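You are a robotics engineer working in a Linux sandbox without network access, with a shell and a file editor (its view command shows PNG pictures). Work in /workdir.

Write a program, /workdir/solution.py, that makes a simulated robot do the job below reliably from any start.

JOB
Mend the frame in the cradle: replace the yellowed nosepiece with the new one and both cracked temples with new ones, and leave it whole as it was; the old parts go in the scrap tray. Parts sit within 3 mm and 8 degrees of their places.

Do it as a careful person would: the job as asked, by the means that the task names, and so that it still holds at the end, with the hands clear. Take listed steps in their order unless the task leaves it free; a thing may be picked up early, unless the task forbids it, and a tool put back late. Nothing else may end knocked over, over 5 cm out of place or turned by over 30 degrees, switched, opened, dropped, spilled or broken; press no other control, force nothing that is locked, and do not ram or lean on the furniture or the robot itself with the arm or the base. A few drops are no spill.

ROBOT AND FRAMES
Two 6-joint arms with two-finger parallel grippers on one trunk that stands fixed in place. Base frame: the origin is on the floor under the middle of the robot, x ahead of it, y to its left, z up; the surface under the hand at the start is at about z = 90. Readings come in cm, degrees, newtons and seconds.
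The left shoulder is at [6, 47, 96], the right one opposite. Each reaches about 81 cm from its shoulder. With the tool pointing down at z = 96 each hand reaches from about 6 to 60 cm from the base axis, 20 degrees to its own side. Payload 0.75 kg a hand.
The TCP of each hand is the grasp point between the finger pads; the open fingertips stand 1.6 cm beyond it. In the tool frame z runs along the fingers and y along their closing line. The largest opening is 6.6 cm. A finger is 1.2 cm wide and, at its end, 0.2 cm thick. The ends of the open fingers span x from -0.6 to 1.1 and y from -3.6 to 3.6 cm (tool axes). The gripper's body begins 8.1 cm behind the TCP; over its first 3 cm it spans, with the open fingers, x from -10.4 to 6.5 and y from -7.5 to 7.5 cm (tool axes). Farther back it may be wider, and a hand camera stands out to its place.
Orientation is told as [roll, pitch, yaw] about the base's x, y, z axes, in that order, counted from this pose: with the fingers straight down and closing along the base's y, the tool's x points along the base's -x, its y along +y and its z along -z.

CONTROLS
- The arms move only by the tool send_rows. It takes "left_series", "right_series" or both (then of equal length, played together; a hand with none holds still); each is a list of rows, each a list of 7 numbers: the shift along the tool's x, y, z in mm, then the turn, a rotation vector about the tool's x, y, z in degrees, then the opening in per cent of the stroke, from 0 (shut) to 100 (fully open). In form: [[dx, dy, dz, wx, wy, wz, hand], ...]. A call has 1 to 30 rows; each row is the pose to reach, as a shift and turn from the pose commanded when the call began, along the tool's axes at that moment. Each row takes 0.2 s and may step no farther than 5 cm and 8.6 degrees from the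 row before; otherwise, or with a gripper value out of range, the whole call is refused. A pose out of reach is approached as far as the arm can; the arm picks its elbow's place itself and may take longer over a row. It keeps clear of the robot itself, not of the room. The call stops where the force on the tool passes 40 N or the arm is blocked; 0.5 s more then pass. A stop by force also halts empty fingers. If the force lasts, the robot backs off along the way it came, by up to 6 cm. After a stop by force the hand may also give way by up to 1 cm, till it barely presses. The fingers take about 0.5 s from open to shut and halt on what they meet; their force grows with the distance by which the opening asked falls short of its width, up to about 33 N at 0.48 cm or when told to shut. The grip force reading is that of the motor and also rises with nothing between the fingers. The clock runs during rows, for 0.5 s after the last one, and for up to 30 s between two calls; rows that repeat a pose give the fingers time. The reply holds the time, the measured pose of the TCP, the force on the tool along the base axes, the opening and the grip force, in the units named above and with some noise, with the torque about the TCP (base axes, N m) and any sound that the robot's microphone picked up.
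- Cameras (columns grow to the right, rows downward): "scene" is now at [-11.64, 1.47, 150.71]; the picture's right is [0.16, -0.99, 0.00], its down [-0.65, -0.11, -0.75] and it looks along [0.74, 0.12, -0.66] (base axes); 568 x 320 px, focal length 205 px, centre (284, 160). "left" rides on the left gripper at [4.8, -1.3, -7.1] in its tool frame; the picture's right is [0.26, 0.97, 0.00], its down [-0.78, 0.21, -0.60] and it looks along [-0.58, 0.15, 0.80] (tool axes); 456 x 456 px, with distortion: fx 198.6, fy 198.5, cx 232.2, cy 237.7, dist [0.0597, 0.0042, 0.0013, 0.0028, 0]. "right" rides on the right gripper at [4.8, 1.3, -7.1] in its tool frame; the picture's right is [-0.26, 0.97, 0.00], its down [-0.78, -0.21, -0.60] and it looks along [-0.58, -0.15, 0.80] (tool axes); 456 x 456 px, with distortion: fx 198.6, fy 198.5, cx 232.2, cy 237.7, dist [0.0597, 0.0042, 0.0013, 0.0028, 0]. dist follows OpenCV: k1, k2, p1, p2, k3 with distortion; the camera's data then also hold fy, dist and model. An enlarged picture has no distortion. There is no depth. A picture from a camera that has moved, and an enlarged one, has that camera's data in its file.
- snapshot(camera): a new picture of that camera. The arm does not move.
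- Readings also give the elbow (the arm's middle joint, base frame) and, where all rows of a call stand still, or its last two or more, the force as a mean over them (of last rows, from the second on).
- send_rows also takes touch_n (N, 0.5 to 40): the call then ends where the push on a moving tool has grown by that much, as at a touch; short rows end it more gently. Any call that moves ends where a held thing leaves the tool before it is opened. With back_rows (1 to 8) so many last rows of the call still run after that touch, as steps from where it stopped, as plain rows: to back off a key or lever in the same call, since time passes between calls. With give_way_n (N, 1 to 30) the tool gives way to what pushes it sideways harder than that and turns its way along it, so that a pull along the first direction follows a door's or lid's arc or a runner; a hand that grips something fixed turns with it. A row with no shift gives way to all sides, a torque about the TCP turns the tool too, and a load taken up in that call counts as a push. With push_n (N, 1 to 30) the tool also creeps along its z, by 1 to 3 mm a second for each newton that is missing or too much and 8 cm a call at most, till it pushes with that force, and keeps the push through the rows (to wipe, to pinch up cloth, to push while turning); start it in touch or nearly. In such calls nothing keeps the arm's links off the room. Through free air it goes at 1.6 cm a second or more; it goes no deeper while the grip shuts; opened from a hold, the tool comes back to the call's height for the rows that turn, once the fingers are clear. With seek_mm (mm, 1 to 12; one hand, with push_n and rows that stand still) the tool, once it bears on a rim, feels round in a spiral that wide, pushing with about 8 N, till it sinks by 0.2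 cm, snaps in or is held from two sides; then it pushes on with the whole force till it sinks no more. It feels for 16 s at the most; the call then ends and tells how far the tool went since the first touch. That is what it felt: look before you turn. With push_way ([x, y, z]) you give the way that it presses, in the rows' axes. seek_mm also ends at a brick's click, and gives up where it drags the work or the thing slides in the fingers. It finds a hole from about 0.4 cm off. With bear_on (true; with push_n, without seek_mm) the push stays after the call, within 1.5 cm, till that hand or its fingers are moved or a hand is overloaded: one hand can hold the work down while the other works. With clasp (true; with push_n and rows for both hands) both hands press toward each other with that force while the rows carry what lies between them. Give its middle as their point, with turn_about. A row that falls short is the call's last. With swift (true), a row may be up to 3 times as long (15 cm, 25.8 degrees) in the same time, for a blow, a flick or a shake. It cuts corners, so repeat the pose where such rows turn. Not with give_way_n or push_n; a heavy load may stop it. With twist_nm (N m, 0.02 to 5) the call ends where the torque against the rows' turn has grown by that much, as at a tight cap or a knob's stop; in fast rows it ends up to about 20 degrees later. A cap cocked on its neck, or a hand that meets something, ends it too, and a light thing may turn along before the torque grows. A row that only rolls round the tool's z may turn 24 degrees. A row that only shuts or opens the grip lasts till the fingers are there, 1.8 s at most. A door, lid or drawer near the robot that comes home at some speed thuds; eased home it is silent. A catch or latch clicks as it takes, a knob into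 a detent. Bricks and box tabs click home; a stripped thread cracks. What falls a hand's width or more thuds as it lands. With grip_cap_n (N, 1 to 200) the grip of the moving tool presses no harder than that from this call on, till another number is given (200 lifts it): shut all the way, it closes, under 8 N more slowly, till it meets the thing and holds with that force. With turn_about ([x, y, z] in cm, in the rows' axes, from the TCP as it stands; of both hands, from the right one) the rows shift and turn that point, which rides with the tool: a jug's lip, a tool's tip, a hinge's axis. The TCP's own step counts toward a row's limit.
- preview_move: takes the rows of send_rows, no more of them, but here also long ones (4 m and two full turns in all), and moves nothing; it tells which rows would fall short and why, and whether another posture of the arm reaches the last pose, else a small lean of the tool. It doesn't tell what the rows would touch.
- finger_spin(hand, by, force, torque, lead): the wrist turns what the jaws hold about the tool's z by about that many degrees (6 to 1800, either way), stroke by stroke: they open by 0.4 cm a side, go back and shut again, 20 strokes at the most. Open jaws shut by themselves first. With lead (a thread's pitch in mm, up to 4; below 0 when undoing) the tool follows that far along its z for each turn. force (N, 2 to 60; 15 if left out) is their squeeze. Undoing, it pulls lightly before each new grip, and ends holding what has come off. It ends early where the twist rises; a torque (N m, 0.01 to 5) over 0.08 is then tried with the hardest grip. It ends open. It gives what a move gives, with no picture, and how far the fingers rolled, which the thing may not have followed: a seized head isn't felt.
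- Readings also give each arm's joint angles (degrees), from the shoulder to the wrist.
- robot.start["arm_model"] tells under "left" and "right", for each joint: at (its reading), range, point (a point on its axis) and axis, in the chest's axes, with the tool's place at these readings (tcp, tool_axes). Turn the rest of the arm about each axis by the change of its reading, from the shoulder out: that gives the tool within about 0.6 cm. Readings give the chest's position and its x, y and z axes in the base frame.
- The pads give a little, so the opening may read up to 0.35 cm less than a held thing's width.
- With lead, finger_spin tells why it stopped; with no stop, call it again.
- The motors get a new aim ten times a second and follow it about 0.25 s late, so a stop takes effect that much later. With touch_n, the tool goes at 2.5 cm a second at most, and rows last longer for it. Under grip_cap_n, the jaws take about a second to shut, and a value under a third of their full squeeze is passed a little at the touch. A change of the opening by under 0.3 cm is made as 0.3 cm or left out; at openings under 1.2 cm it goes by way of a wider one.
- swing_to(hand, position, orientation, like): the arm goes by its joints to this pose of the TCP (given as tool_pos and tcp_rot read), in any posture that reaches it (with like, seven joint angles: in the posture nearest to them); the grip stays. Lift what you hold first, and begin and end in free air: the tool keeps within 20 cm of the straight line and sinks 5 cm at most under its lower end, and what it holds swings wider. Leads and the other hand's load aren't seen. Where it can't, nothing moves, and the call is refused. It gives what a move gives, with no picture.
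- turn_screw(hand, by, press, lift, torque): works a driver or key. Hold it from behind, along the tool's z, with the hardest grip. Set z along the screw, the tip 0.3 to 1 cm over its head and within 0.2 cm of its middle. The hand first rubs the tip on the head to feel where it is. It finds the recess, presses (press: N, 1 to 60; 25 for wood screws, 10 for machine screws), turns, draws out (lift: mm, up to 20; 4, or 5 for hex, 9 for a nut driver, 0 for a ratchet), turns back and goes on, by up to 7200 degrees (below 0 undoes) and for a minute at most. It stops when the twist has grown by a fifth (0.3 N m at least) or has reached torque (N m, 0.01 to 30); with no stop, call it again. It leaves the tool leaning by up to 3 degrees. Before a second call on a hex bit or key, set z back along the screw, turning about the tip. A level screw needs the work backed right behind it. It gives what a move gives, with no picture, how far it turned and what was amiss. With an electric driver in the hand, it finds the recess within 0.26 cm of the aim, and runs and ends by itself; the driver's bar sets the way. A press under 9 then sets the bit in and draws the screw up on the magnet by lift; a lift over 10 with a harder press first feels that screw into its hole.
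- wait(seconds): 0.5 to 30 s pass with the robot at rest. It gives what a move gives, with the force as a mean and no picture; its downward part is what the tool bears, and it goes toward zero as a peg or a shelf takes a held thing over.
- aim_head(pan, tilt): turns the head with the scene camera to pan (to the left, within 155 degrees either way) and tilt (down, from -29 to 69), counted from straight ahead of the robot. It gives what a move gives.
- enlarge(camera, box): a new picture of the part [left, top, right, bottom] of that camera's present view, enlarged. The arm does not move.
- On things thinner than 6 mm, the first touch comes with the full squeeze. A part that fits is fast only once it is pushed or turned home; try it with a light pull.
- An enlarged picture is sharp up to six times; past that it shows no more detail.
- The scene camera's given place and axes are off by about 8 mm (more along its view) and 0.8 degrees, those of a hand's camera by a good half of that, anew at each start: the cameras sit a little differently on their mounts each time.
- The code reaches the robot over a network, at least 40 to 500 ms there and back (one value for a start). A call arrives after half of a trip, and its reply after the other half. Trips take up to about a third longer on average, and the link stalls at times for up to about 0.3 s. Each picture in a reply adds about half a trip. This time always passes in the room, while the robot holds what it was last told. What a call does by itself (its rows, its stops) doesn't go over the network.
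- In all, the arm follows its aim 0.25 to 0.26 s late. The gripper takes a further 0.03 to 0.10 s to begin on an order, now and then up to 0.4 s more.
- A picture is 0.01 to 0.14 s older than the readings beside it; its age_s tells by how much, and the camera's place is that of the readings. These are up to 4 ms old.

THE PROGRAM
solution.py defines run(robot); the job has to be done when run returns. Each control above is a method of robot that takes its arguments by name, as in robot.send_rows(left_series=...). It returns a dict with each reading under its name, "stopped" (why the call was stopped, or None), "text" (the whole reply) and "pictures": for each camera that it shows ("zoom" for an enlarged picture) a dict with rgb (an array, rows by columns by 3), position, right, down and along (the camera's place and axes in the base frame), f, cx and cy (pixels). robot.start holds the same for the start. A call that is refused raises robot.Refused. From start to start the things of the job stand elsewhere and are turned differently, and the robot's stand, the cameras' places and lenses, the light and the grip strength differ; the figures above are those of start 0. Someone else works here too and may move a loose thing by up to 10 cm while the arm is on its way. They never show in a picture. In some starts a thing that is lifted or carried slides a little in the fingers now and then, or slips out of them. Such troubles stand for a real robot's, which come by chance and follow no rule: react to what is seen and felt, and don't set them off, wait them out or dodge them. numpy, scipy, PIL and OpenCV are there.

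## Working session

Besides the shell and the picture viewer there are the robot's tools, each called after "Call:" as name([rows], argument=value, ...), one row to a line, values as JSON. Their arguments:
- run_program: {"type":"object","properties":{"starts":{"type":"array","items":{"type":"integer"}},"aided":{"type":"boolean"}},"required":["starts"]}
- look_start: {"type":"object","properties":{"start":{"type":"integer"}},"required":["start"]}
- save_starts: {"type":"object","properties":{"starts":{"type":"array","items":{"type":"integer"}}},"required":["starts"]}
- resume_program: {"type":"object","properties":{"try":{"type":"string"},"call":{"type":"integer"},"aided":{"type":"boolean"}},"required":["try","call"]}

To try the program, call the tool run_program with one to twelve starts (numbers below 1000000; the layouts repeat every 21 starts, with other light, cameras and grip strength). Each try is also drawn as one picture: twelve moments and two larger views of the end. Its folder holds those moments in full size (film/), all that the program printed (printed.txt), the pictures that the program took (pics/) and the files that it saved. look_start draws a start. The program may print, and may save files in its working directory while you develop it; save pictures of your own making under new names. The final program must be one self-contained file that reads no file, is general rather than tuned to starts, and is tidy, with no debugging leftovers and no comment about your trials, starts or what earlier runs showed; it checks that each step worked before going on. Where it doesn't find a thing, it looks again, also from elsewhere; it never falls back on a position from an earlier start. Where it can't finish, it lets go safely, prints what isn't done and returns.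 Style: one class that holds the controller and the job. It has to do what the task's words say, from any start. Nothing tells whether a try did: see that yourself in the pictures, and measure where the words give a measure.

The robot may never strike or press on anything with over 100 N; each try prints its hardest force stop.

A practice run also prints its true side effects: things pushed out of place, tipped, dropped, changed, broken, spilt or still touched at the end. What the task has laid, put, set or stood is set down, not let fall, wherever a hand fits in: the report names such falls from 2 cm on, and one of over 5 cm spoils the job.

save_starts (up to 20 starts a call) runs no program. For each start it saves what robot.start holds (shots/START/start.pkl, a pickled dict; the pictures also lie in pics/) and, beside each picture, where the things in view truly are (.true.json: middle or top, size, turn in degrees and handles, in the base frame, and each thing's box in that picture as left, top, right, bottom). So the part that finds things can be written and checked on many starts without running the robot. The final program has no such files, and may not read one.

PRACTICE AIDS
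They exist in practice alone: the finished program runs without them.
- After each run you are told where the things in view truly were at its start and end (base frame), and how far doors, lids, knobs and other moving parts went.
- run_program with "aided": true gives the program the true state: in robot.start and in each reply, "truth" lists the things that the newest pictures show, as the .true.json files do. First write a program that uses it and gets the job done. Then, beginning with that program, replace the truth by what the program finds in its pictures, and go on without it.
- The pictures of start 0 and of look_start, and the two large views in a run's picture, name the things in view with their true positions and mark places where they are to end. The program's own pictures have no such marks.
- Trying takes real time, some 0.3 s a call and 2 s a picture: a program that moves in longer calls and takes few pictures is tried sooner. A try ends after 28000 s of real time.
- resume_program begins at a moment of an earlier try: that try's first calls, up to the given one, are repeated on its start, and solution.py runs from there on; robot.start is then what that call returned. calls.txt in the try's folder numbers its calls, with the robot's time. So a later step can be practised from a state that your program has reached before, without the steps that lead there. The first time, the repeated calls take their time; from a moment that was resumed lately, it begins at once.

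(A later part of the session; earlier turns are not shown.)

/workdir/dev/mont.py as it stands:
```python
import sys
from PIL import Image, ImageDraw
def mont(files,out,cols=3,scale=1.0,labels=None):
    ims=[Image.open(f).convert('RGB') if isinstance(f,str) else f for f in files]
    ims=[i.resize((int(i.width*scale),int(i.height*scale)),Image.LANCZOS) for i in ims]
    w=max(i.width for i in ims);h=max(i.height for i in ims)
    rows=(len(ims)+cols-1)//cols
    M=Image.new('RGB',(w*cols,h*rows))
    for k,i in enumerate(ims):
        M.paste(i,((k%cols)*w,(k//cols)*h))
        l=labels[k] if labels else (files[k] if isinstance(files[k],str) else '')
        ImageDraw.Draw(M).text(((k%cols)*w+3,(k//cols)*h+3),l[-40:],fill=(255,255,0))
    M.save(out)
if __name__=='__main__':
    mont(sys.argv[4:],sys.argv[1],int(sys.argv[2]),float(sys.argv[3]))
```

Call:
run_program(starts=[64,67,68,73,75,76,77,79,81,82])

```text
start 64: the program ran to its end; ended at 541 s after 335 calls; force stops 0; side effects: none; picture: runs/040_start64/film.png
truly, at the start (base frame, cm): glasses front middle [40.0, -1.0, 91.8], turned -90.0 degrees; new temple middle [37.8, -19.0, 97.9], turned -79.0 degrees; new temple middle [38.7, -23.7, 97.9], turned -79.0 degrees; yellowed nosepiece middle [40.2, -1.0, 92.6], turned -90.0 degrees; cracked temple middle [39.9, 5.4, 98.9], turned -90.0 degrees; cracked temple middle [39.9, -7.3, 98.9], turned -90.0 degrees; scrap tray top [39.5, 17.5, 90.4], turned -90.0 degrees; scrap tray middle [39.5, 17.5, 91.7], turned -90.0 degrees; optical screwdriver middle [54.7, 17.4, 90.5], turned -84.0 degrees; spares board middle [34.7, -22.0, 91.7], turned -79.0 degrees; right bench top drawer middle [41.6, -2.0, 77.3], slid to -0.0 (shut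 0.0, open 29.0); blue round glasses left temple middle [55.4, -14.5, 92.9], turned to 0.0 degrees (shut 85.0, open 0.0); nose pad pliers middle [64.7, 8.1, 90.5], turned 80.0 degrees; nose pad pliers arm middle [66.7, 7.4, 90.5], turned to -0.0 degrees (shut 0.0, open 25.0); black glasses case lid middle [57.0, 36.0, 94.6], turned to -0.0 degrees (shut 0.0, open 105.0); job tray middle [62.0, -14.0, 92.1], turned 0.0 degrees
truly, at the end (base frame, cm): glasses front middle [40.0, -1.0, 91.8], turned -91.0 degrees; new nosepiece middle [40.2, -1.0, 92.6], turned -91.0 degrees; new temple middle [40.0, 5.3, 98.9], turned -90.0 degrees; new temple middle [39.8, -7.4, 98.9], turned -91.0 degrees; yellowed nosepiece middle [38.9, 17.1, 92.0], turned -101.0 degrees; cracked temple middle [39.1, 18.5, 90.6], turned -112.0 degrees; cracked temple middle [39.0, 15.8, 90.9], turned 37.0 degrees; scrap tray top [39.5, 17.5, 90.4], turned -90.0 degrees; spares board middle [34.7, -21.9, 91.7], turned -79.0 degrees; scrap tray middle [39.5, 17.5, 91.7], turned -90.0 degrees; black glasses case lid middle [57.0, 36.0, 94.6], turned to -0.0 degrees (shut 0.0, open 105.0); glasses case middle [57.0, 36.0, 91.4], turned -90.0 degrees; glasses middle [54.0, 57.4, 92.1], turned -84.0 degrees; optical screwdriver middle [54.7, 17.4, 90.5], turned -84.0 degrees
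truly, parts that move: right bench top drawer slides from 0 (shut) to 290 (open) mm: -0 at the start, -0 to -0 on the way, -0 at the end; blue round glasses left temple turns from 85 (shut) to 0 (open) degrees: 0 at the start, 0 to 0 on the way, 0 at the end; nose pad pliers arm turns from 0 (shut) to 25 (open) degrees: -0 at the start, -0 to -0 on the way, -0 at the end; black glasses case lid turns from 0 (shut) to 105 (open) degrees: -0 at the start, -0 to -0 on the way, -0 at the end; blue round glasses right temple turns from 85 (shut) to 0 (open) degrees: 0 at the start, 0 to 0 on the way, 0 at the end; right bench third drawer slides from 0 (shut) to 290 (open) mm: 0 at the start, 0 to 0 on the way, 0 at the end

start 67: the program ran to its end; ended at 656 s after 397 calls; force stops 0; side effects: none; picture: runs/040_start67/film.png
truly, at the start (base frame, cm): glasses front middle [40.0, 19.0, 91.8], turned -90.0 degrees; new nosepiece middle [29.2, 7.8, 90.6], turned 122.0 degrees; new temple middle [43.6, 5.4, 97.9], turned -81.0 degrees; new temple middle [44.4, 0.6, 97.9], turned -81.0 degrees; yellowed nosepiece middle [40.2, 19.0, 92.6], turned -90.0 degrees; cracked temple middle [39.9, 25.4, 98.9], turned -90.0 degrees; cracked temple middle [39.9, 12.7, 98.9], turned -90.0 degrees; scrap tray top [39.5, 37.5, 90.4], turned -90.0 degrees; scrap tray middle [39.5, 37.5, 91.7], turned -90.0 degrees; optical screwdriver middle [54.7, 37.4, 90.5], turned -84.0 degrees; black glasses case lid middle [57.0, 56.0, 94.6], turned to -0.0 degrees (shut 0.0, open 105.0); glasses case middle [57.0, 56.0, 91.4], turned -90.0 degrees; nose pad pliers middle [64.7, 28.1, 90.5], turned 80.0 degrees; nose pad pliers arm middle [66.7, 27.4, 90.5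], turned to -0.0 degrees (shut 0.0, open 25.0); frame warmer mode dial middle [73.8, 51.0, 95.8], turned to 0.0 degrees (shut 0.0, open 100.0); right bench top drawer middle [41.6, 18.0, 77.3], slid to -0.0 (shut 0.0, open 29.0)
truly, at the end (base frame, cm): glasses front middle [40.0, 18.9, 91.8], turned -89.0 degrees; new nosepiece middle [40.1, 18.9, 92.6], turned -89.0 degrees; new temple middle [39.8, 25.3, 98.9], turned -89.0 degrees; new temple middle [40.0, 12.5, 98.9], turned -88.0 degrees; yellowed nosepiece middle [35.8, 37.8, 91.2], turned 115.0 degrees; cracked temple middle [39.7, 38.4, 90.6], turned 61.0 degrees; cracked temple middle [40.6, 38.5, 91.1], turned 64.0 degrees; scrap tray top [39.5, 37.6, 90.4], turned -90.0 degrees; scrap tray middle [39.5, 37.6, 91.7], turned -90.0 degrees; optical screwdriver middle [54.7, 37.4, 90.5], turned -84.0 degrees
truly, parts that move: black glasses case lid turns from 0 (shut) to 105 (open) degrees: -0 at the start, -0 to -0 on the way, -0 at the end; nose pad pliers arm turns from 0 (shut) to 25 (open) degrees: -0 at the start, -0 to -0 on the way, -0 at the end; frame warmer mode dial turns from 0 (shut) to 100 (open) degrees: 0 at the start, 0 to 0 on the way, 0 at the end; right bench top drawer slides from 0 (shut) to 290 (open) mm: -0 at the start, -0 to -0 on the way, -0 at the end; blue round glasses left temple turns from 85 (shut) to 0 (open) degrees: 0 at the start, 0 to 0 on the way, 0 at the end; right bench third drawer slides from 0 (shut) to 290 (open) mm: 0 at the start, 0 to 0 on the way, 0 at the end; blue round glasses right temple turns from 85 (shut) to 0 (open) degrees: 0 at the start, 0 to 0 on the way, 0 at the end
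the new left temple didn't snap home
the new left temple didn't snap home

start 68: the program ran to its end; ended at 248 s after 126 calls; force stops 0; side effects: none; picture: runs/040_start68/film.png
truly, at the start (base frame, cm): glasses front middle [40.0, -1.0, 91.8], turned -90.0 degrees; new nosepiece middle [30.0, -17.0, 90.6], turned 85.0 degrees; new temple middle [43.7, -19.7, 97.9], turned -94.0 degrees; new temple middle [43.3, -24.5, 97.9], turned -94.0 degrees; yellowed nosepiece middle [40.2, -1.0, 92.6], turned -90.0 degrees; cracked temple middle [39.9, 5.4, 98.9], turned -90.0 degrees; cracked temple middle [39.9, -7.3, 98.9], turned -90.0 degrees; scrap tray top [39.5, 17.5, 90.4], turned -90.0 degrees; scrap tray middle [39.5, 17.5, 91.7], turned -90.0 degrees; optical screwdriver middle [54.7, 17.4, 90.5], turned -84.0 degrees; right bench top drawer middle [41.6, -2.0, 77.3], slid to -0.0 (shut 0.0, open 29.0); spares board middle [39.9, -21.8, 91.7], turned -94.0 degrees; blue round glasses left temple middle [55.4, -14.5, 92.9], turned to 0.0 degrees (shut 85.0, open 0.0); nose pad pliers middle [64.7, 8.1, 90.5], turned 80.0 degrees; black glasses case lid middle [57.0, 36.0, 94.6], turned to -0.0 degrees (shut 0.0, open 105.0); nose pad pliers arm middle [66.7, 7.4, 90.5], turned to -0.0 degrees (shut 0.0, open 25.0)
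truly, at the end (base frame, cm): glasses front middle [40.0, -0.9, 91.8], turned -90.0 degrees; new nosepiece middle [30.0, -17.0, 90.6], turned 85.0 degrees; new temple middle [43.7, -19.7, 97.9], turned -94.0 degrees; new temple middle [43.3, -24.5, 97.9], turned -94.0 degrees; yellowed nosepiece middle [40.2, -0.9, 92.6], turned -90.0 degrees; cracked temple middle [39.9, 5.4, 98.9], turned -90.0 degrees; cracked temple middle [39.9, -7.3, 98.9], turned -90.0 degrees; scrap tray top [39.5, 17.5, 90.4], turned -90.0 degrees; spares board middle [39.9, -21.8, 91.7], turned -94.0 degrees; scrap tray middle [39.5, 17.5, 91.7], turned -90.0 degrees; black glasses case lid middle [57.0, 36.0, 94.6], turned to -0.0 degrees (shut 0.0, open 105.0); glasses case middle [57.0, 36.0, 91.4], turned -90.0 degrees
truly, parts that move: right bench top drawer slides from 0 (shut) to 290 (open) mm: -0 at the start, -0 to -0 on the way, -0 at the end; blue round glasses left temple turns from 85 (shut) to 0 (open) degrees: 0 at the start, 0 to 0 on the way, 0 at the end; black glasses case lid turns from 0 (shut) to 105 (open) degrees: -0 at the start, -0 to -0 on the way, -0 at the end; nose pad pliers arm turns from 0 (shut) to 25 (open) degrees: -0 at the start, -0 to -0 on the way, -0 at the end; black round glasses right temple turns from 85 (shut) to 0 (open) degrees: 0 at the start, 0 to 0 on the way, 0 at the end; blue round glasses right temple turns from 85 (shut) to 0 (open) degrees: 0 at the start, 0 to 0 on the way, 0 at the end
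the left hand's camera doesn't find the frame
the left hand's camera doesn't find the frame
the left hand's camera doesn't find the frame
the left hand's camera doesn't find the frame
row 1 steps farther than a row can; nothing moved

start 73: the program ran to its end; ended at 427 s after 294 calls; force stops 0; side effects: none; picture: runs/040_start73/film.png
truly, at the start (base frame, cm): glasses front middle [40.0, -1.0, 91.8], turned -90.0 degrees; new nosepiece middle [28.2, -1.5, 90.6], turned -15.0 degrees; new temple middle [43.9, -16.9, 97.9], turned -78.0 degrees; new temple middle [44.9, -21.6, 97.9], turned -78.0 degrees; cracked temple middle [39.9, 5.3, 98.9], turned -90.0 degrees; cracked temple middle [39.9, -7.4, 98.9], turned -90.0 degrees; scrap tray top [39.5, 17.5, 90.4], turned -90.0 degrees; scrap tray middle [39.5, 17.5, 91.7], turned -90.0 degrees; optical screwdriver middle [54.7, 17.4, 90.5], turned -84.0 degrees; right bench top drawer middle [41.6, -2.0, 77.3], slid to -0.0 (shut 0.0, open 29.0); spares board middle [40.9, -19.9, 91.7], turned -78.0 degrees; black glasses case lid middle [57.0, 36.0, 94.6], turned to -0.0 degrees (shut 0.0, open 105.0); glasses case middle [57.0, 36.0, 91.4], turned -90.0 degrees; blue round glasses left temple middle [55.4, -14.5, 92.9], turned to 0.0 degrees (shut 85.0, open 0.0); nose pad pliers middle [64.7, 8.1, 90.5], turned 80.0 degrees
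truly, at the end (base frame, cm): glasses front middle [40.0, -1.0, 91.8], turned -91.0 degrees; new nosepiece middle [40.2, -1.0, 92.6], turned -91.0 degrees; new temple middle [39.9, 5.3, 98.9], turned -88.0 degrees; new temple middle [39.8, -7.3, 98.9], turned -91.0 degrees; cracked temple middle [39.1, 17.4, 90.6], turned -101.0 degrees; cracked temple middle [39.9, 19.7, 90.9], turned -106.0 degrees; scrap tray top [39.5, 17.6, 90.4], turned -90.0 degrees; spares board middle [40.9, -20.1, 91.7], turned -79.0 degrees; scrap tray middle [39.5, 17.6, 91.7], turned -90.0 degrees; black glasses case lid middle [57.0, 36.0, 94.6], turned to -0.0 degrees (shut 0.0, open 105.0); glasses case middle [57.0, 36.0, 91.4], turned -90.0 degrees; glasses middle [54.0, 57.4, 92.1], turned -84.0 degrees; optical screwdriver middle [54.7, 17.4, 90.5], turned -84.0 degrees
truly, parts that move: right bench top drawer slides from 0 (shut) to 290 (open) mm: -0 at the start, -0 to -0 on the way, -0 at the end; black glasses case lid turns from 0 (shut) to 105 (open) degrees: -0 at the start, -0 to -0 on the way, -0 at the end; blue round glasses left temple turns from 85 (shut) to 0 (open) degrees: 0 at the start, 0 to 0 on the way, 0 at the end; right bench third drawer slides from 0 (shut) to 290 (open) mm: 0 at the start, 0 to 0 on the way, 0 at the end; nose pad pliers arm turns from 0 (shut) to 25 (open) degrees: -0 at the start, -0 to -0 on the way, -0 at the end; blue round glasses right temple turns from 85 (shut) to 0 (open) degrees: 0 at the start, 0 to 0 on the way, 0 at the end

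start 75: the program ran to its end; ended at 480 s after 331 calls; force stops 0; side effects: none; picture: runs/040_start75/film.png
truly, at the start (base frame, cm): glasses front middle [45.0, -6.0, 91.8], turned -90.0 degrees; new nosepiece middle [35.0, -13.7, 90.6], turned -80.0 degrees; new temple middle [45.6, -22.7, 97.9], turned -78.0 degrees; new temple middle [46.6, -27.4, 97.9], turned -78.0 degrees; cracked temple middle [44.9, 0.3, 98.9], turned -90.0 degrees; cracked temple middle [44.9, -12.4, 98.9], turned -90.0 degrees; scrap tray top [44.5, 12.5, 90.4], turned -90.0 degrees; scrap tray middle [44.5, 12.5, 91.7], turned -90.0 degrees; spares board middle [42.6, -25.8, 91.7], turned -78.0 degrees; blue round glasses left temple middle [60.4, -19.5, 92.9], turned to 0.0 degrees (shut 85.0, open 0.0); optical screwdriver middle [59.7, 12.4, 90.5], turned -84.0 degrees; right bench top drawer middle [46.6, -7.0, 77.3], slid to -0.0 (shut 0.0, open 29.0); job tray middle [67.0, -19.0, 92.1], turned 0.0 degrees; glasses middle [67.0, -27.0, 92.5], turned 0.0 degrees; black glasses case lid middle [62.0, 31.0, 94.6], turned to -0.0 degrees (shut 0.0, open 105.0)
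truly, at the end (base frame, cm): glasses front middle [45.0, -6.0, 91.8], turned -90.0 degrees; new nosepiece middle [45.2, -6.1, 92.6], turned -89.0 degrees; new temple middle [44.9, 0.3, 98.9], turned -88.0 degrees; new temple middle [44.9, -12.4, 98.9], turned -90.0 degrees; cracked temple middle [44.8, 12.0, 90.6], turned 108.0 degrees; cracked temple middle [44.9, 14.3, 90.9], turned -137.0 degrees; scrap tray top [44.5, 12.4, 90.4], turned -90.0 degrees; spares board middle [42.6, -25.7, 91.7], turned -78.0 degrees; scrap tray middle [44.5, 12.4, 91.7], turned -90.0 degrees; black glasses case lid middle [62.0, 31.0, 94.6], turned to -0.0 degrees (shut 0.0, open 105.0); glasses middle [59.0, 52.4, 92.1], turned -84.0 degrees; glasses case middle [62.0, 31.0, 91.4], turned -90.0 degrees
truly, parts that move: blue round glasses left temple turns from 85 (shut) to 0 (open) degrees: 0 at the start, 0 to 0 on the way, 0 at the end; right bench top drawer slides from 0 (shut) to 290 (open) mm: -0 at the start, -0 to -0 on the way, -0 at the end; black glasses case lid turns from 0 (shut) to 105 (open) degrees: -0 at the start, -0 to -0 on the way, -0 at the end; right bench third drawer slides from 0 (shut) to 290 (open) mm: 0 at the start, 0 to 0 on the way, 0 at the end; nose pad pliers arm turns from 0 (shut) to 25 (open) degrees: -0 at the start, -0 to -0 on the way, -0 at the end; blue round glasses right temple turns from 85 (shut) to 0 (open) degrees: 0 at the start, 0 to 0 on the way, 0 at the end
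the left hand's camera doesn't find the frame

start 76: the program ran to its end; ended at 471 s after 326 calls; force stops 0; side effects: none; picture: runs/040_start76/film.png
truly, at the start (base frame, cm): glasses front middle [40.0, -1.0, 91.8], turned -90.0 degrees; new nosepiece middle [28.6, -4.8, 90.6], turned 22.0 degrees; new temple middle [44.5, -14.2, 97.9], turned -70.0 degrees; new temple middle [46.2, -18.7, 97.9], turned -70.0 degrees; yellowed nosepiece middle [40.1, -1.0, 92.6], turned -90.0 degrees; cracked temple middle [39.9, 5.3, 98.9], turned -90.0 degrees; cracked temple middle [39.9, -7.4, 98.9], turned -90.0 degrees; scrap tray top [39.5, 17.5, 90.4], turned -90.0 degrees; scrap tray middle [39.5, 17.5, 91.7], turned -90.0 degrees; optical screwdriver middle [54.7, 17.4, 90.5], turned -84.0 degrees; spares board middle [42.0, -17.7, 91.7], turned -70.0 degrees; right bench top drawer middle [41.6, -2.0, 77.3], slid to -0.0 (shut 0.0, open 29.0); nose pad pliers middle [64.7, 8.1, 90.5], turned 80.0 degrees
truly, at the end (base frame, cm): glasses front middle [40.0, -1.1, 91.8], turned -91.0 degrees; new nosepiece middle [40.2, -1.1, 92.6], turned -91.0 degrees; new temple middle [39.9, 5.3, 98.9], turned -91.0 degrees; new temple middle [39.8, -7.4, 98.9], turned -91.0 degrees; yellowed nosepiece middle [38.8, 18.6, 91.0], turned -97.0 degrees; cracked temple middle [39.6, 17.0, 90.6], turned 77.0 degrees; cracked temple middle [39.3, 15.2, 91.1], turned 80.0 degrees; scrap tray top [39.5, 17.1, 90.4], turned -90.0 degrees; scrap tray middle [39.5, 17.1, 91.7], turned -90.0 degrees; black glasses case lid middle [57.0, 36.0, 94.6], turned to -0.0 degrees (shut 0.0, open 105.0); spares board middle [42.0, -17.8, 91.7], turned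 -70.0 degrees; glasses case middle [57.0, 36.0, 91.4], turned -90.0 degrees; glasses middle [54.0, 57.4, 92.1], turned -84.0 degrees; optical screwdriver middle [54.7, 17.4, 90.5], turned -84.0 degrees
truly, parts that move: right bench top drawer slides from 0 (shut) to 290 (open) mm: -0 at the start, -0 to -0 on the way, -0 at the end; black glasses case lid turns from 0 (shut) to 105 (open) degrees: -0 at the start, -0 to -0 on the way, -0 at the end; blue round glasses left temple turns from 85 (shut) to 0 (open) degrees: 0 at the start, 0 to 0 on the way, 0 at the end; right bench third drawer slides from 0 (shut) to 290 (open) mm: 0 at the start, 0 to 0 on the way, 0 at the end; nose pad pliers arm turns from 0 (shut) to 25 (open) degrees: -0 at the start, -0 to -0 on the way, -0 at the end; blue round glasses right temple turns from 85 (shut) to 0 (open) degrees: 0 at the start, 0 to 0 on the way, 0 at the end; frame warmer mode dial turns from 0 (shut) to 100 (open) degrees: 0 at the start, 0 to 0 on the way, 0 at the end; black round glasses right temple turns from 85 (shut) to 0 (open) degrees: 0 at the start, 0 to 0 on the way, 0 at the end
the left hand's camera doesn't find the frame

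start 77: the program ran to its end; ended at 465 s after 312 calls; force stops 0; side effects: none; picture: runs/040_start77/film.png
truly, at the start (base frame, cm): glasses front middle [40.0, 19.0, 91.8], turned -90.0 degrees; new nosepiece middle [29.4, -0.3, 90.6], turned -87.0 degrees; new temple middle [44.0, 5.0, 97.9], turned -76.0 degrees; new temple middle [45.1, 0.4, 97.9], turned -76.0 degrees; yellowed nosepiece middle [40.2, 19.0, 92.6], turned -90.0 degrees; cracked temple middle [39.9, 25.4, 98.9], turned -90.0 degrees; cracked temple middle [39.9, 12.7, 98.9], turned -90.0 degrees; scrap tray top [39.5, 37.5, 90.4], turned -90.0 degrees; scrap tray middle [39.5, 37.5, 91.7], turned -90.0 degrees; optical screwdriver middle [54.7, 37.4, 90.5], turned -84.0 degrees; black glasses case lid middle [57.0, 56.0, 94.6], turned to -0.0 degrees (shut 0.0, open 105.0); glasses case middle [57.0, 56.0, 91.4], turned -90.0 degrees; nose pad pliers middle [64.7, 28.1, 90.5], turned 80.0 degrees; nose pad pliers arm middle [66.7, 27.4, 90.5], turned to -0.0 degrees (shut 0.0, open 25.0); right bench top drawer middle [41.6, 18.0, 77.3], slid to -0.0 (shut 0.0, open 29.0); frame warmer mode dial middle [73.8, 51.0, 95.8], turned to 0.0 degrees (shut 0.0, open 100.0)
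truly, at the end (base frame, cm): glasses front middle [40.0, 18.9, 91.8], turned -90.0 degrees; new nosepiece middle [40.1, 19.0, 92.6], turned -91.0 degrees; new temple middle [39.8, 25.3, 98.9], turned -90.0 degrees; new temple middle [39.8, 12.6, 98.9], turned -90.0 degrees; yellowed nosepiece middle [40.0, 37.6, 91.4], turned 85.0 degrees; cracked temple middle [39.6, 36.8, 90.6], turned -94.0 degrees; cracked temple middle [39.7, 39.9, 90.9], turned -107.0 degrees; scrap tray top [39.5, 37.5, 90.4], turned -90.0 degrees; scrap tray middle [39.5, 37.5, 91.7], turned -90.0 degrees; optical screwdriver middle [54.7, 37.4, 90.5], turned -84.0 degrees; black glasses case lid middle [57.0, 56.0, 94.6], turned to -0.0 degrees (shut 0.0, open 105.0)
truly, parts that move: black glasses case lid turns from 0 (shut) to 105 (open) degrees: -0 at the start, -0 to -0 on the way, -0 at the end; nose pad pliers arm turns from 0 (shut) to 25 (open) degrees: -0 at the start, -0 to -0 on the way, -0 at the end; right bench top drawer slides from 0 (shut) to 290 (open) mm: -0 at the start, -0 to -0 on the way, -0 at the end; frame warmer mode dial turns from 0 (shut) to 100 (open) degrees: 0 at the start, 0 to 0 on the way, 0 at the end; blue round glasses left temple turns from 85 (shut) to 0 (open) degrees: 0 at the start, 0 to 0 on the way, 0 at the end; right bench third drawer slides from 0 (shut) to 290 (open) mm: 0 at the start, 0 to 0 on the way, 0 at the end; blue round glasses right temple turns from 85 (shut) to 0 (open) degrees: 0 at the start, 0 to 0 on the way, 0 at the end

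start 79: the program ran to its end; ended at 273 s after 124 calls; force stops 0; side effects: none; picture: runs/040_start79/film.png
truly, at the start (base frame, cm): glasses front middle [40.0, -1.0, 91.8], turned -90.0 degrees; new temple middle [39.8, -16.1, 97.9], turned -69.0 degrees; new temple middle [41.5, -20.6, 97.9], turned -69.0 degrees; cracked temple middle [39.9, 5.3, 98.9], turned -90.0 degrees; cracked temple middle [39.9, -7.4, 98.9], turned -90.0 degrees; scrap tray top [39.5, 17.5, 90.4], turned -90.0 degrees; scrap tray middle [39.5, 17.5, 91.7], turned -90.0 degrees; optical screwdriver middle [54.7, 17.4, 90.5], turned -84.0 degrees; spares board middle [37.3, -19.7, 91.7], turned -69.0 degrees; right bench top drawer middle [41.6, -2.0, 77.3], slid to -0.0 (shut 0.0, open 29.0); blue round glasses left temple middle [55.4, -14.5, 92.9], turned to 0.0 degrees (shut 85.0, open 0.0); nose pad pliers middle [64.7, 8.1, 90.5], turned 80.0 degrees; black glasses case lid middle [57.0, 36.0, 94.6], turned to -0.0 degrees (shut 0.0, open 105.0); nose pad pliers arm middle [66.7, 7.4, 90.5], turned to -0.0 degrees (shut 0.0, open 25.0); glasses case middle [57.0, 36.0, 91.4], turned -90.0 degrees
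truly, at the end (base frame, cm): glasses front middle [40.0, -1.0, 91.8], turned -90.0 degrees; new nosepiece middle [46.8, -8.9, 90.6], turned -175.0 degrees; new temple middle [39.8, -16.1, 97.9], turned -69.0 degrees; new temple middle [41.5, -20.6, 97.9], turned -69.0 degrees; yellowed nosepiece middle [40.2, -1.0, 92.6], turned -90.0 degrees; cracked temple middle [39.9, 5.3, 98.9], turned -90.0 degrees; cracked temple middle [39.9, -7.4, 98.9], turned -90.0 degrees; scrap tray top [39.5, 17.5, 90.4], turned -90.0 degrees; spares board middle [37.3, -19.7, 91.7], turned -69.0 degrees; scrap tray middle [39.5, 17.5, 91.7], turned -90.0 degrees; black glasses case lid middle [57.0, 36.0, 94.6], turned to -0.0 degrees (shut 0.0, open 105.0)
truly, parts that move: right bench top drawer slides from 0 (shut) to 290 (open) mm: -0 at the start, -0 to -0 on the way, -0 at the end; blue round glasses left temple turns from 85 (shut) to 0 (open) degrees: 0 at the start, 0 to 0 on the way, 0 at the end; black glasses case lid turns from 0 (shut) to 105 (open) degrees: -0 at the start, -0 to -0 on the way, -0 at the end; nose pad pliers arm turns from 0 (shut) to 25 (open) degrees: -0 at the start, -0 to -0 on the way, -0 at the end; right bench third drawer slides from 0 (shut) to 290 (open) mm: 0 at the start, 0 to 0 on the way, 0 at the end; blue round glasses right temple turns from 85 (shut) to 0 (open) degrees: 0 at the start, 0 to 0 on the way, 0 at the end
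the left hand's camera doesn't find the frame
the left hand's camera doesn't find the frame
the left hand's camera doesn't find the frame
the left hand's camera doesn't find the frame
row 1 steps farther than a row can; nothing moved

start 81: the program ran to its end; ended at 555 s after 407 calls; force stops 0; side effects: none; picture: runs/040_start81/film.png
truly, at the start (base frame, cm): glasses front middle [40.0, 19.0, 91.8], turned -90.0 degrees; new temple middle [41.6, 5.4, 97.9], turned -97.0 degrees; new temple middle [41.0, 0.6, 97.9], turned -97.0 degrees; yellowed nosepiece middle [40.2, 19.0, 92.6], turned -90.0 degrees; cracked temple middle [39.9, 25.4, 98.9], turned -90.0 degrees; cracked temple middle [39.9, 12.7, 98.9], turned -90.0 degrees; scrap tray top [39.5, 37.5, 90.4], turned -90.0 degrees; scrap tray middle [39.5, 37.5, 91.7], turned -90.0 degrees; optical screwdriver middle [54.7, 37.4, 90.5], turned -84.0 degrees; black glasses case lid middle [57.0, 56.0, 94.6], turned to -0.0 degrees (shut 0.0, open 105.0); glasses case middle [57.0, 56.0, 91.4], turned -90.0 degrees; spares board middle [37.7, 3.5, 91.7], turned -97.0 degrees; right bench top drawer middle [41.6, 18.0, 77.3], slid to -0.0 (shut 0.0, open 29.0); nose pad pliers middle [64.7, 28.1, 90.5], turned 80.0 degrees; nose pad pliers arm middle [66.7, 27.4, 90.5], turned to -0.0 degrees (shut 0.0, open 25.0)
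truly, at the end (base frame, cm): glasses front middle [40.0, 18.9, 91.8], turned -89.0 degrees; new nosepiece middle [40.2, 18.9, 92.6], turned -89.0 degrees; new temple middle [39.7, 25.2, 98.9], turned -87.0 degrees; new temple middle [40.0, 12.6, 98.9], turned -90.0 degrees; yellowed nosepiece middle [39.4, 35.4, 91.0], turned -97.0 degrees; cracked temple middle [39.5, 36.8, 90.6], turned -89.0 degrees; cracked temple middle [40.0, 39.8, 90.9], turned -102.0 degrees; scrap tray top [39.5, 37.5, 90.4], turned -90.0 degrees; scrap tray middle [39.5, 37.5, 91.7], turned -90.0 degrees; optical screwdriver middle [54.7, 37.4, 90.5], turned -84.0 degrees; black glasses case lid middle [57.0, 56.0, 94.6], turned to -0.0 degrees (shut 0.0, open 105.0)
truly, parts that move: black glasses case lid turns from 0 (shut) to 105 (open) degrees: -0 at the start, -0 to -0 on the way, -0 at the end; right bench top drawer slides from 0 (shut) to 290 (open) mm: -0 at the start, -0 to -0 on the way, -0 at the end; nose pad pliers arm turns from 0 (shut) to 25 (open) degrees: -0 at the start, -0 to -0 on the way, -0 at the end; blue round glasses left temple turns from 85 (shut) to 0 (open) degrees: 0 at the start, 0 to 0 on the way, 0 at the end; right bench third drawer slides from 0 (shut) to 290 (open) mm: 0 at the start, 0 to 0 on the way, 0 at the end; blue round glasses right temple turns from 85 (shut) to 0 (open) degrees: 0 at the start, 0 to 0 on the way, 0 at the end; frame warmer mode dial turns from 0 (shut) to 100 (open) degrees: 0 at the start, 0 to 0 on the way, 0 at the end
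the right hand doesn't get to its place
the new left temple didn't snap home
the new left temple didn't snap home

start 82: the program ran to its end; ended at 272 s after 136 calls; force stops 0; side effects: none; picture: runs/040_start82/film.png
truly, at the start (base frame, cm): glasses front middle [40.0, 9.0, 91.8], turned -90.0 degrees; new temple middle [40.2, -10.1, 97.9], turned -98.0 degrees; new temple middle [39.6, -14.8, 97.9], turned -98.0 degrees; cracked temple middle [39.9, 15.4, 98.9], turned -90.0 degrees; cracked temple middle [39.9, 2.7, 98.9], turned -90.0 degrees; scrap tray top [39.5, 27.5, 90.4], turned -90.0 degrees; scrap tray middle [39.5, 27.5, 91.7], turned -90.0 degrees; optical screwdriver middle [54.7, 27.4, 90.5], turned -84.0 degrees; right bench top drawer middle [41.6, 8.0, 77.3], slid to -0.0 (shut 0.0, open 29.0); spares board middle [36.4, -12.0, 91.7], turned -98.0 degrees; nose pad pliers middle [64.7, 18.1, 90.5], turned 80.0 degrees; black glasses case lid middle [57.0, 46.0, 94.6], turned to -0.0 degrees (shut 0.0, open 105.0); nose pad pliers arm middle [66.7, 17.4, 90.5], turned to -0.0 degrees (shut 0.0, open 25.0); glasses case middle [57.0, 46.0, 91.4], turned -90.0 degrees; job tray middle [62.0, -4.0, 92.1], turned 0.0 degrees
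truly, at the end (base frame, cm): glasses front middle [40.0, 9.0, 91.8], turned -90.0 degrees; new nosepiece middle [49.5, 4.2, 90.6], turned 10.0 degrees; new temple middle [40.2, -10.1, 97.9], turned -98.0 degrees; new temple middle [39.6, -14.8, 97.9], turned -98.0 degrees; yellowed nosepiece middle [40.2, 9.0, 92.6], turned -90.0 degrees; cracked temple middle [39.9, 15.4, 98.9], turned -90.0 degrees; cracked temple middle [39.9, 2.7, 98.9], turned -90.0 degrees; scrap tray top [39.5, 27.5, 90.4], turned -90.0 degrees; scrap tray middle [39.5, 27.5, 91.7], turned -90.0 degrees; spares board middle [36.4, -12.0, 91.7], turned -98.0 degrees; black glasses case lid middle [57.0, 46.0, 94.6], turned to -0.0 degrees (shut 0.0, open 105.0)
truly, parts that move: right bench top drawer slides from 0 (shut) to 290 (open) mm: -0 at the start, -0 to -0 on the way, -0 at the end; black glasses case lid turns from 0 (shut) to 105 (open) degrees: -0 at the start, -0 to -0 on the way, -0 at the end; nose pad pliers arm turns from 0 (shut) to 25 (open) degrees: -0 at the start, -0 to -0 on the way, -0 at the end; blue round glasses left temple turns from 85 (shut) to 0 (open) degrees: 0 at the start, 0 to 0 on the way, 0 at the end; right bench third drawer slides from 0 (shut) to 290 (open) mm: 0 at the start, 0 to 0 on the way, 0 at the end; blue round glasses right temple turns from 85 (shut) to 0 (open) degrees: 0 at the start, 0 to 0 on the way, 0 at the end
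the left hand's camera doesn't find the frame
the left hand's camera doesn't find the frame
the left hand's camera doesn't find the frame
the left hand's camera doesn't find the frame
row 1 steps farther than a row can; nothing moved
```

```bash
cd /workdir; python3 dev/rep.py 40 | cut -c1-520; sed -n '/MARK survey/,$p' runs/040_start68/log.txt | cut -c1-170 | head -36
```

```text
040_start64 |pull:l,lv1.2 g0.76 pop@6 drop1.0 |pull:l,lv1.3 g0.66 pop@8 drop0.8 |pull:l,lv1.9 g2.11 pop@-24 drop0.5 g1.72 |pick#158 aside g1.75 |pick#178 ins(4)#213 snap@-21 g0.33 |pick#244 snap@-12 ins(4)#281 g0.33 |pick#295 snap@-18 ins(4)#333 END 335 calls cpu 48
040_start67 |pull:l,lv1.9 g0.84 pop@8 drop0.8 |pull:l,lv1.3 g0.65 pop@6 drop0.8 |pull:l,lv1.6 g2.11 pop@-18 drop0.6 g1.78 |pick#154 ins(4)#187 snap@-21 g0.74 |pick#218 [!! the new left temple didn't snap home] [!! the new left temple didn't snap home] snap@-9 ins(13)#342 g0.31 |pick#356 snap@-12 ins(4)#395 END 397 calls cpu 42
040_start68 |pull:l,lv1.2 [!! the left hand's camera doesn't find the frame] |pull:l,lv1.2 [!! the left hand's camera doesn't find the frame] |pull:l,lv1.2 [!! the left hand's camera doesn't find the frame] |pull:l,lv1.2 [!! the left hand's camera doesn't find the frame] [!! row 1 steps farther than a row can; nothing moved] END 126 calls cpu 26
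040_start73 |pull:l,lv1.2 g0.75 pop@4 drop0.8 |pull:l,lv1.4 g0.66 pop@6 drop1.1 |pull:l,lv2.0 g2.1 pop@-21 drop0.3 g1.81 |pick#142 ins(4)#180 snap@-18 g0.32 |pick#212 snap@-6 ins(4)#245 g0.32 |pick#260 snap@-6 ins(4)#292 END 294 calls cpu 34
040_start75 |pull:l,lv1.2 g0.75 pop@8 drop0.6 |pull:l,lv1.5 [!! the left hand's camera doesn't find the frame] |pull:l,lv1.5 g0.65 pop@8 drop0.8 |pull:l,lv1.6 g1.97 pop@8 drop0.4 g1.7 |pick#177 ins(4)#215 snap@-15 g0.31 |pick#242 snap@-6 ins(4)#272 g0.31 |pick#287 snap@-6 ins(5)#329 END 331 calls cpu 40
040_start76 |pull:l,lv1.2 g0.73 pop@6 drop0.8 |pull:l,lv1.3 [!! the left hand's camera doesn't find the frame] |pull:l,lv1.3 g0.65 pop@-16 drop0.8 |pull:l,lv1.8 g2.15 pop@8 drop0.3 g1.81 |pick#170 ins(5)#213 snap@-12 g0.32 |pick#241 snap@-15 ins(5)#280 g0.32 |pick#294 snap@-6 ins(4)#324 END 326 calls cpu 41
040_start77 |pull:l,lv1.9 g0.85 pop@4 drop0.7 |pull:l,lv1.4 g0.73 pop@6 drop1.0 |pull:l,lv1.8 g2.08 pop@-26 drop0.4 g1.77 |pick#158 ins(4)#198 snap@-15 g0.32 |pick#230 snap@-6 ins(4)#260 g0.32 |pick#275 snap@-9 ins(4)#310 END 312 calls cpu 27
040_start79 |pull:l,lv1.2 [!! the left hand's camera doesn't find the frame] |pull:l,lv1.2 [!! the left hand's camera doesn't find the frame] |pull:l,lv1.2 [!! the left hand's camera doesn't find the frame] |pull:l,lv1.2 [!! the left hand's camera doesn't find the frame] [!! row 1 steps farther than a row can; nothing moved] END 124 calls cpu 28
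040_start81 |pull:l,lv1.9 [!! the right hand doesn't get to its place] |pull:l,lv1.9 g0.85 pop@6 drop0.8 |pull:l,lv1.4 g0.67 pop@8 drop0.9 |pull:l,lv1.8 g2.12 pop@-23 drop0.1 g1.75 |pick#174 ins(4)#206 snap@-15 g0.76 |pick#235 [!! the new left temple didn't snap home] [!! the new left temple didn't snap home] snap@-6 ins(12)#341 g0.32 |pick#354 snap@-9 ins(5)#405 END 407 calls cpu 40
040_start82 |pull:l,lv1.2 [!! the left hand's camera doesn't find the frame] |pull:l,lv1.2 [!! the left hand's camera doesn't find the frame] |pull:l,lv1.3 [!! the left hand's camera doesn't find the frame] |pull:l,lv1.3 [!! the left hand's camera doesn't find the frame] [!! row 1 steps farther than a row can; nothing moved] END 136 calls cpu 24
MARK survey22 call 22 t 38.0 cpu 2
PULL cracked left temple left (39.4 5.9 98.2 | -89 62 -0) hold (39.2 4.3 91.9 | 12 57 4) lever 1.2 gap 1.2 score 1.4
  travel 24 right (34.3 3.3 95.1 | 12 57 4)
  locate 26 right True (0.8, 262) [-0.03 -0.08 -0.02]
  travel 27 right (39.2 4.3 93.9 | 12 57 4)
   >> 32 stopped in row 3 (right hand): the force on the tool changed by as much as was asked; the commanded pose now lies on the row's line, as far along as the tool got
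   >> 33 stopped in row 3 (right hand): the force on the tool changed by as much as was asked; the commanded pose now lies on the row's line, as far along as the tool got
  touch 33 [0.22 0.09 0.52]
    bear 34 right -10 [-0.01 -0.16 -0.06] [-2.8, -5.0, 10.9]
  travel 36 left (43.2 11.3 101.0 | -89 62 -0)
  locate 37 left False (0.44, 20) [0. 0. 0.]
  travel 38 left (43.2 10.7 102.0 | -89 47 -0)
  locate 39 left False (0.58, 46) [0. 0. 0.]
  travel 40 left (43.2 12.9 106.5 | -89 47 -0)
  locate 41 left False (0.68, 65) [0. 0. 0.]
  travel 42 left (43.1 17.5 104.3 | -89 62 -0)
  locate 43 left False (0.67, 34) [0. 0. 0.]
!! the left hand's camera doesn't find the frame
    bear 44 left 0 [-0.25  0.02 -0.12] [-3.3, 1.5, -2.0]
    bear 46 right 0 [ 0.05 -0.17  0.03] [-0.6, -1.0, 0.3]
  travel 49 left (26.0 38.0 116.4 | -45 10 0)
  travel 50 right (26.0 -38.0 116.4 | 45 10 -0)
PULL cracked left temple left (39.4 5.9 98.3 | -89 70 -0) hold (39.2 4.2 91.9 | 12 55 2) lever 1.2 gap 1.3 score 1.4
  travel 53 right (34.4 3.3 95.3 | 12 55 2)
  locate 54 right True (0.77, 244) [-0.   -0.02 -0.03]
  travel 55 right (39.2 4.2 93.9 | 12 55 2)
   >> 60 stopped in row 1 (right hand): the force on the tool changed by as much as was asked; the commanded pose now lies on the row's line, as far along as the tool got
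   >> 61 stopped in row 4 (right hand): the force on the tool changed by as much as was asked; the commanded pose now lies on the row's line, as far along as the tool got
  touch 61 [0.16 0.35 0.51]
    bear 62 right -10 [-0.03  0.07 -0.05] [0.8, 4.2, 12.7]
  travel 63 left (43.2 11.2 101.4 | -89 55 -0)
  locate 64 left False (0.84, 46) [0. 0. 0.]
  travel 65 left (43.2 14.4 101.3 | -89 70 -0)
  locate 66 left False (0.63, 19) [0. 0. 0.]
  travel 67 left (43.1 18.2 102.7 | -89 70 -0)
  locate 68 left False (0.0, 0) [0. 0. 0.]
```

```bash
cd /workdir; for r in runs/040*; do echo $r $(grep -E "^PULL|^PRESS|  touch" $r/log.txt | sed -E 's/PULL.*hold \([^|]*\|/ H(/; s/lever.*//; s/PRESS ([a-z]).*\|/ P\1(/; s/reserve.*//; s/  touch [0-9]+//' | tr -d '\n' | cut -c1-330); done; sed -n '/PULL/,/doesn.t get/p' runs/040_start81/log.txt | head -20 | cut -c1-150
```

```text
runs/040_start64 H( 12 59 4) [-0.12 0.17 0.39] H( 18 60 23) [0.2 0.15 0.39] H( 47 38 28) [0.07 0.2 0.32] Pr( 90 20 90) [-0.04 -0.15 0.07]
runs/040_start67 H( 38 67 -10) [ 0.08 -0.32 0.23] H( 26 61 0) [ 0.09 -0.03 0.37] H( 44 60 10) [0.04 0.17 0.31] Pl( 0 0 -0) [-0.09 0.01 -0.27]
runs/040_start68 H( 12 57 4) [0.22 0.09 0.52] H( 12 55 2) [0.16 0.35 0.51] H( 12 55 2) [ 0.12 -0.02 0.45] H( 12 55 2) [0.21 0.13 0.48]
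runs/040_start73 H( 13 55 6) [0.09 0.17 0.28] H( 20 59 34) [0.26 0.12 0.36] H( 30 49 19) [0.02 0.09 0.29] Pr( 89 10 90) [-0.19 -0.11 0.2 ]
runs/040_start75 H( 10 55 0) [0.17 0.05 0.26] H( 25 58 23) [0.27 0.07 0.28] H( 25 58 23) [0.02 0.1 0.34] H( 57 39 37) [0.18 0.09 0.29] Pr( 92 10 90) [0.19 0.13 0.01]
runs/040_start76 H( 12 47 -179) [0.16 0.27 0.41] H( 29 60 -6) [0.15 0.22 0.38] H( 29 60 -6) [-0.09 0.15 0.35] H( 49 41 40) [0.17 0.2 0.41] Pr( 46 14 45) [ 0.04 0.08 -0. ]
runs/040_start77 H( 38 67 -11) [-0.06 0.09 0.52] H( 26 62 31) [0.04 0.16 0.38] H( 56 51 -152) [0.12 0.23 0.39] Pl( 0 0 180) [-0.09 0.02 -0.03]
runs/040_start79 H( 10 51 180) [ 0.08 -0.12 0.2 ] H( 5 57 -4) [0.14 0.23 0.42] H( 5 57 -4) [0.15 0.03 0.4 ] H( 5 57 -4) [0.04 0.1 0.37]
runs/040_start81 H( 35 66 -9) H( 38 67 -11) [-0.18 0.38 0.3 ] H( 29 61 1) [-0.15 0.42 0.4 ] H( 29 61 -1) [-0.07 0.21 0.36] Pl( 0 0 180) [-0.03 -0.03 -0.04]
runs/040_start82 H( 18 61 6) [-0.06 -0.02 0.38] H( 19 56 4) [0.04 0.01 0.43] H( 18 56 6) [0.13 0.05 0.39] H( 18 56 6) [ 0.12 -0.24 0.64]
PULL cracked left temple left (41.9 25.0 95.7 | -90 62 0) hold (42.5 19.7 93.7 | 35 66 -9) lever 1.9 gap 1.7 score 0.5
  travel 25 right (35.5 19.6 95.6 | 35 66 -9)
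  locate 27 right True (0.82, 216) [0.13 0.13 0.35]
  travel 28 right (42.5 19.7 95.7 | 35 66 -9)
!! the right hand doesn't get to its place
PULL cracked left temple left (41.9 25.0 95.7 | -90 62 0) hold (42.5 19.7 93.7 | 38 67 -11) lever 1.9 gap 1.6 score 0.5
  travel 39 right (35.5 19.2 97.9 | 38 67 -11)
  locate 41 right True (0.7, 282) [ 0.02 -0.05 -0.07]
  travel 42 right (42.5 19.7 95.7 | 38 67 -11)
   >> 48 stopped in row 1 (right hand): the force on the tool changed by as much as was asked; the commanded pose now lies on the row's line, as far a
   >> 49 stopped in row 5 (right hand): the force on the tool changed by as much as was asked; the commanded pose now lies on the row's line, as far a
  touch 49 [-0.18  0.38  0.3 ]
    bear 50 right -10 [ 0.13 -0.22 -0.02] [-0.6, -1.5, 10.9]
  travel 52 left (37.9 30.2 98.5 | -90 62 0)
  locate 53 left True (0.58, 284) [ 0.1  -1.1   0.54]
  travel 54 left (41.9 28.1 97.3 | -90 62 0)
  trim 58 [0.04] -> [-0.03 -0.05 -0.11]
  gripped 59 0.85 [-0.   -0.05 -0.09]
    bear 60 right -13 [ 0.13 -0.22 -0.03] [-1.5, -2.9, 15.1]
    bear 61 left 4 [0.   0.   0.01] [3.6, -0.9, -5.5]
```

```bash
cd /workdir; sed -n '/MARK pick218/,/MARK insert342/p' runs/040_start67/log.txt | grep -v locate | cut -c1-150 | head -90
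```

```text
MARK pick218 call 218 t 400.2 cpu 20
  travel 219 left (43.2 28.3 102.9 | -90 54 -0)
  travel 221 left (43.2 25.9 101.2 | -90 54 -0)
  travel 222 right (40.2 21.4 97.7 | 40 60 -0)
  sight 227 True 0.58 225 w0.05 before [-0.26 -0.19  2.23] now [-0.04 -0.06  2.26] [ 1.6 -0.6 -0.8]
  sight 232 True 0.53 209 w0.04 before [-0.02  0.03  1.67] now [0.01 0.07 1.67] [-0.5  0.6  0.3]
  sight 237 True 0.50 199 w0.04 before [0.13 0.07 0.45] now [0.1  0.06 0.51] [ 0.6 -0.9  0.3]
  trim 240 [0.14 0.14 0.03] -> [ 0.07 -0.03  0.9 ]
  sight 245 True 0.54 242 w0.07 before [ 0.14 -0.03 -0.3 ] now [ 0.07  0.07 -1.32] [ 1.1 -0.2  0.4]
  enter 245 True
    bear 246 left -3 [-0.22  0.12 -0.54] [-4.0, -0.6, -3.7]
    bear 247 left -6 [-0.07  0.26 -0.58] [1.7, -0.9, 0.2]
    bear 248 left -9 [-0.06  0.25 -0.58] [0.2, -1.1, 3.3]
    bear 249 left -12 [-0.18  0.37 -0.92] [-0.6, -1.4, 4.3]
    bear 250 left -3 [-0.    0.01 -0.  ] [-4.5, 0.6, -0.5]
!! the new left temple didn't snap home
    bear 251 left 0 [-0.09 -0.04  0.16] [-1.0, -0.7, -3.1]
    bear 253 right 0 [-0.03  0.03  0.08] [2.3, 10.5, 0.4]
  travel 255 right (26.0 -38.0 116.4 | 45 10 -0)
  travel 257 left (39.2 28.3 103.9 | -91 56 -2)
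  travel 259 left (43.2 25.8 102.1 | -91 56 -2)
  travel 260 right (40.2 21.4 97.7 | 40 60 -0)
  sight 265 True 0.52 145 w0.03 before [ 0.27 -0.14  2.17] now [ 0.38 -0.65  3.19] [-4.7  1.3  0.4]
  sight 270 True 0.52 205 w0.04 before [0.06 0.05 1.55] now [0.08 0.15 1.56] [ 1.3 -0.3 -0.1]
  sight 275 True 0.54 216 w0.03 before [-0.12 -0.01  0.5 ] now [-0.09  0.03  0.45] [ 1.3 -0.7 -0.5]
  trim 283 [0.2  0.19 0.14 0.19 0.16 0.33 0.25 0.05] -> [ 0.07 -0.06  0.85]
  sight 288 True 0.61 272 w0.09 before [ 0.13 -0.04 -0.14] now [ 0.08 -0.01 -1.42] [0.1 0.8 0.3]
  enter 288 True
    bear 289 left -3 [-0.14  0.18 -0.61] [4.2, -1.8, -1.7]
    bear 290 left -6 [-0.16  0.31 -0.7 ] [1.2, -1.1, -1.5]
    bear 291 left -9 [-0.16  0.32 -0.7 ] [2.3, 0.3, 4.1]
    bear 292 left -12 [-0.17  0.36 -0.69] [-0.7, -0.2, 7.4]
    bear 293 left -15 [-0.16  0.36 -0.69] [-0.1, 0.8, 11.2]
    bear 294 left -18 [-0.15  0.35 -0.69] [2.6, 0.0, 16.9]
    bear 295 left -21 [-0.15  0.36 -0.69] [-0.3, -0.5, 18.3]
    bear 296 left -24 [-0.17  0.36 -0.69] [-3.5, -0.1, 18.1]
    bear 297 left -27 [-0.18  0.37 -0.69] [-3.6, 1.4, 22.0]
    bear 298 left -30 [-0.15  0.38 -0.69] [1.2, 1.7, 29.0]
    bear 299 left -3 [ 0.03 -0.03 -0.01] [1.2, 0.0, 3.0]
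!! the new left temple didn't snap home
    bear 300 left 0 [ 0.   -0.01  0.  ] [-2.5, 1.2, -1.9]
    bear 302 right 0 [-0.05  0.02  0.77] [-4.6, -14.9, -0.7]
  travel 304 right (26.0 -38.0 116.4 | 45 10 -0)
  travel 306 left (39.1 28.2 104.3 | -91 53 -1)
  travel 308 left (43.1 25.8 102.5 | -91 53 -1)
  travel 309 right (40.2 21.4 97.7 | 40 60 -0)
  sight 314 False 0.41 118 w0.28 before [0.21 0.01 2.37] now [ 0.17 -0.12  2.37] [-0.4  0.4  0.2]
  travel 315 right (37.4 18.8 98.9 | 40 60 35)
  sight 319 True 0.60 208 w0.56 before [ 0.22 -0.16  2.4 ] now [ 0.22 -0.21  2.91] [-1.6  1.1  0.1]
  sight 324 True 0.59 199 w0.05 before [-0.04  0.07  1.66] now [-0.01  0.17  2.38] [ 0.7 -0.7  0.1]
  sight 329 True 0.54 213 w0.04 before [-0.03 -0.06  0.65] now [-0.06 -0.08  0.77] [ 0.5 -0.3  0.1]
  trim 331 [0.17 0.06] -> [ 0.05 -0.06  1.11]
  sight 336 True 0.55 226 w0.12 before [-0.06  0.05 -0.17] now [ 0.02  0.07 -0.18] [ 1.3 -0.4  0.1]
  enter 336 True
    bear 337 left -3 [-0.02  0.09  0.14] [1.4, -0.7, 3.4]
    bear 338 left -6 [0.01 0.06 0.12] [-1.1, 0.4, 6.3]
   >> 339 heard: snap
    bear 339 left -9 [0.01 0.08 0.01] [2.8, -1.2, 6.5]
    bear 340 left -3 [ 0.01  0.   -0.  ] [5.7, -0.5, 3.9]
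  let go 341 new left temple seat (43.17 26.44 92.49 | yaw 0 lean 1) low 91.90
MARK insert342 call 342 t 566.8 cpu 38
```

```bash
cd /workdir; sed -n '/MARK pick235/,/MARK insert341/p' runs/040_start81/log.txt | grep -E "sight|enter|!!" | cut -c1-150 | head -20; cd runs/040_start67; python3 ../../dev/mont.py /tmp/m.png 1 1.0 sight237.jpg sight245.jpg
```

```text
  sight 244 True 0.56 218 w0.04 before [0.31 0.27 2.48] now [0.25 0.48 2.69] [ 1.8 -0.4  0.3]
  sight 249 True 0.56 225 w0.03 before [-0.14 -0.01  1.49] now [-0.12  0.02  1.51] [-0.5  0.3 -0.2]
  sight 254 True 0.56 225 w0.04 before [-0.02  0.08  0.52] now [-0.04  0.08  0.51] [0.1 0.3 0.3]
  sight 261 True 0.75 329 w0.07 before [ 0.01 -0.07 -0.34] now [-0.05 -0.04 -1.35] [-0.8  1.9  0.6]
  enter 261 True
!! the new left temple didn't snap home
  sight 280 True 0.48 140 w0.32 before [-0.02  0.05  2.24] now [ 0.04 -0.97  2.85] [-10.1  -1.7  -0.3]
  sight 285 True 0.58 232 w0.05 before [0.08 0.09 1.84] now [-0.    0.69  2.29] [ 7.6  1.1 -0.2]
  sight 290 True 0.55 223 w0.03 before [0.05 0.05 0.52] now [0.09 0.09 0.52] [ 1.  -0.1 -0.4]
  sight 298 True 0.65 280 w0.03 before [-0.02  0.04 -0.44] now [-0.08  0.04 -1.53] [ 0.2  2.1 -0.6]
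  enter 298 True
!! the new left temple didn't snap home
  sight 317 True 0.44 130 w0.31 before [0.08 0.03 2.38] now [ 0.16 -1.05  3.14] [-12.4  -2.2   0.6]
  sight 322 True 0.49 187 w0.04 before [0.06 0.05 1.57] now [-0.05  0.72  2.13] [ 9.9  1.5 -0.9]
  sight 327 True 0.51 204 w0.04 before [-0.01  0.02  0.51] now [0.01 0.02 0.5 ] [ 0.1 -0.2 -0.1]
  sight 336 True 0.48 196 w0.08 before [ 0.02  0.03 -0.39] now [ 0.01  0.03 -0.35] [0.3 1.  0.3]
  enter 336 True
```

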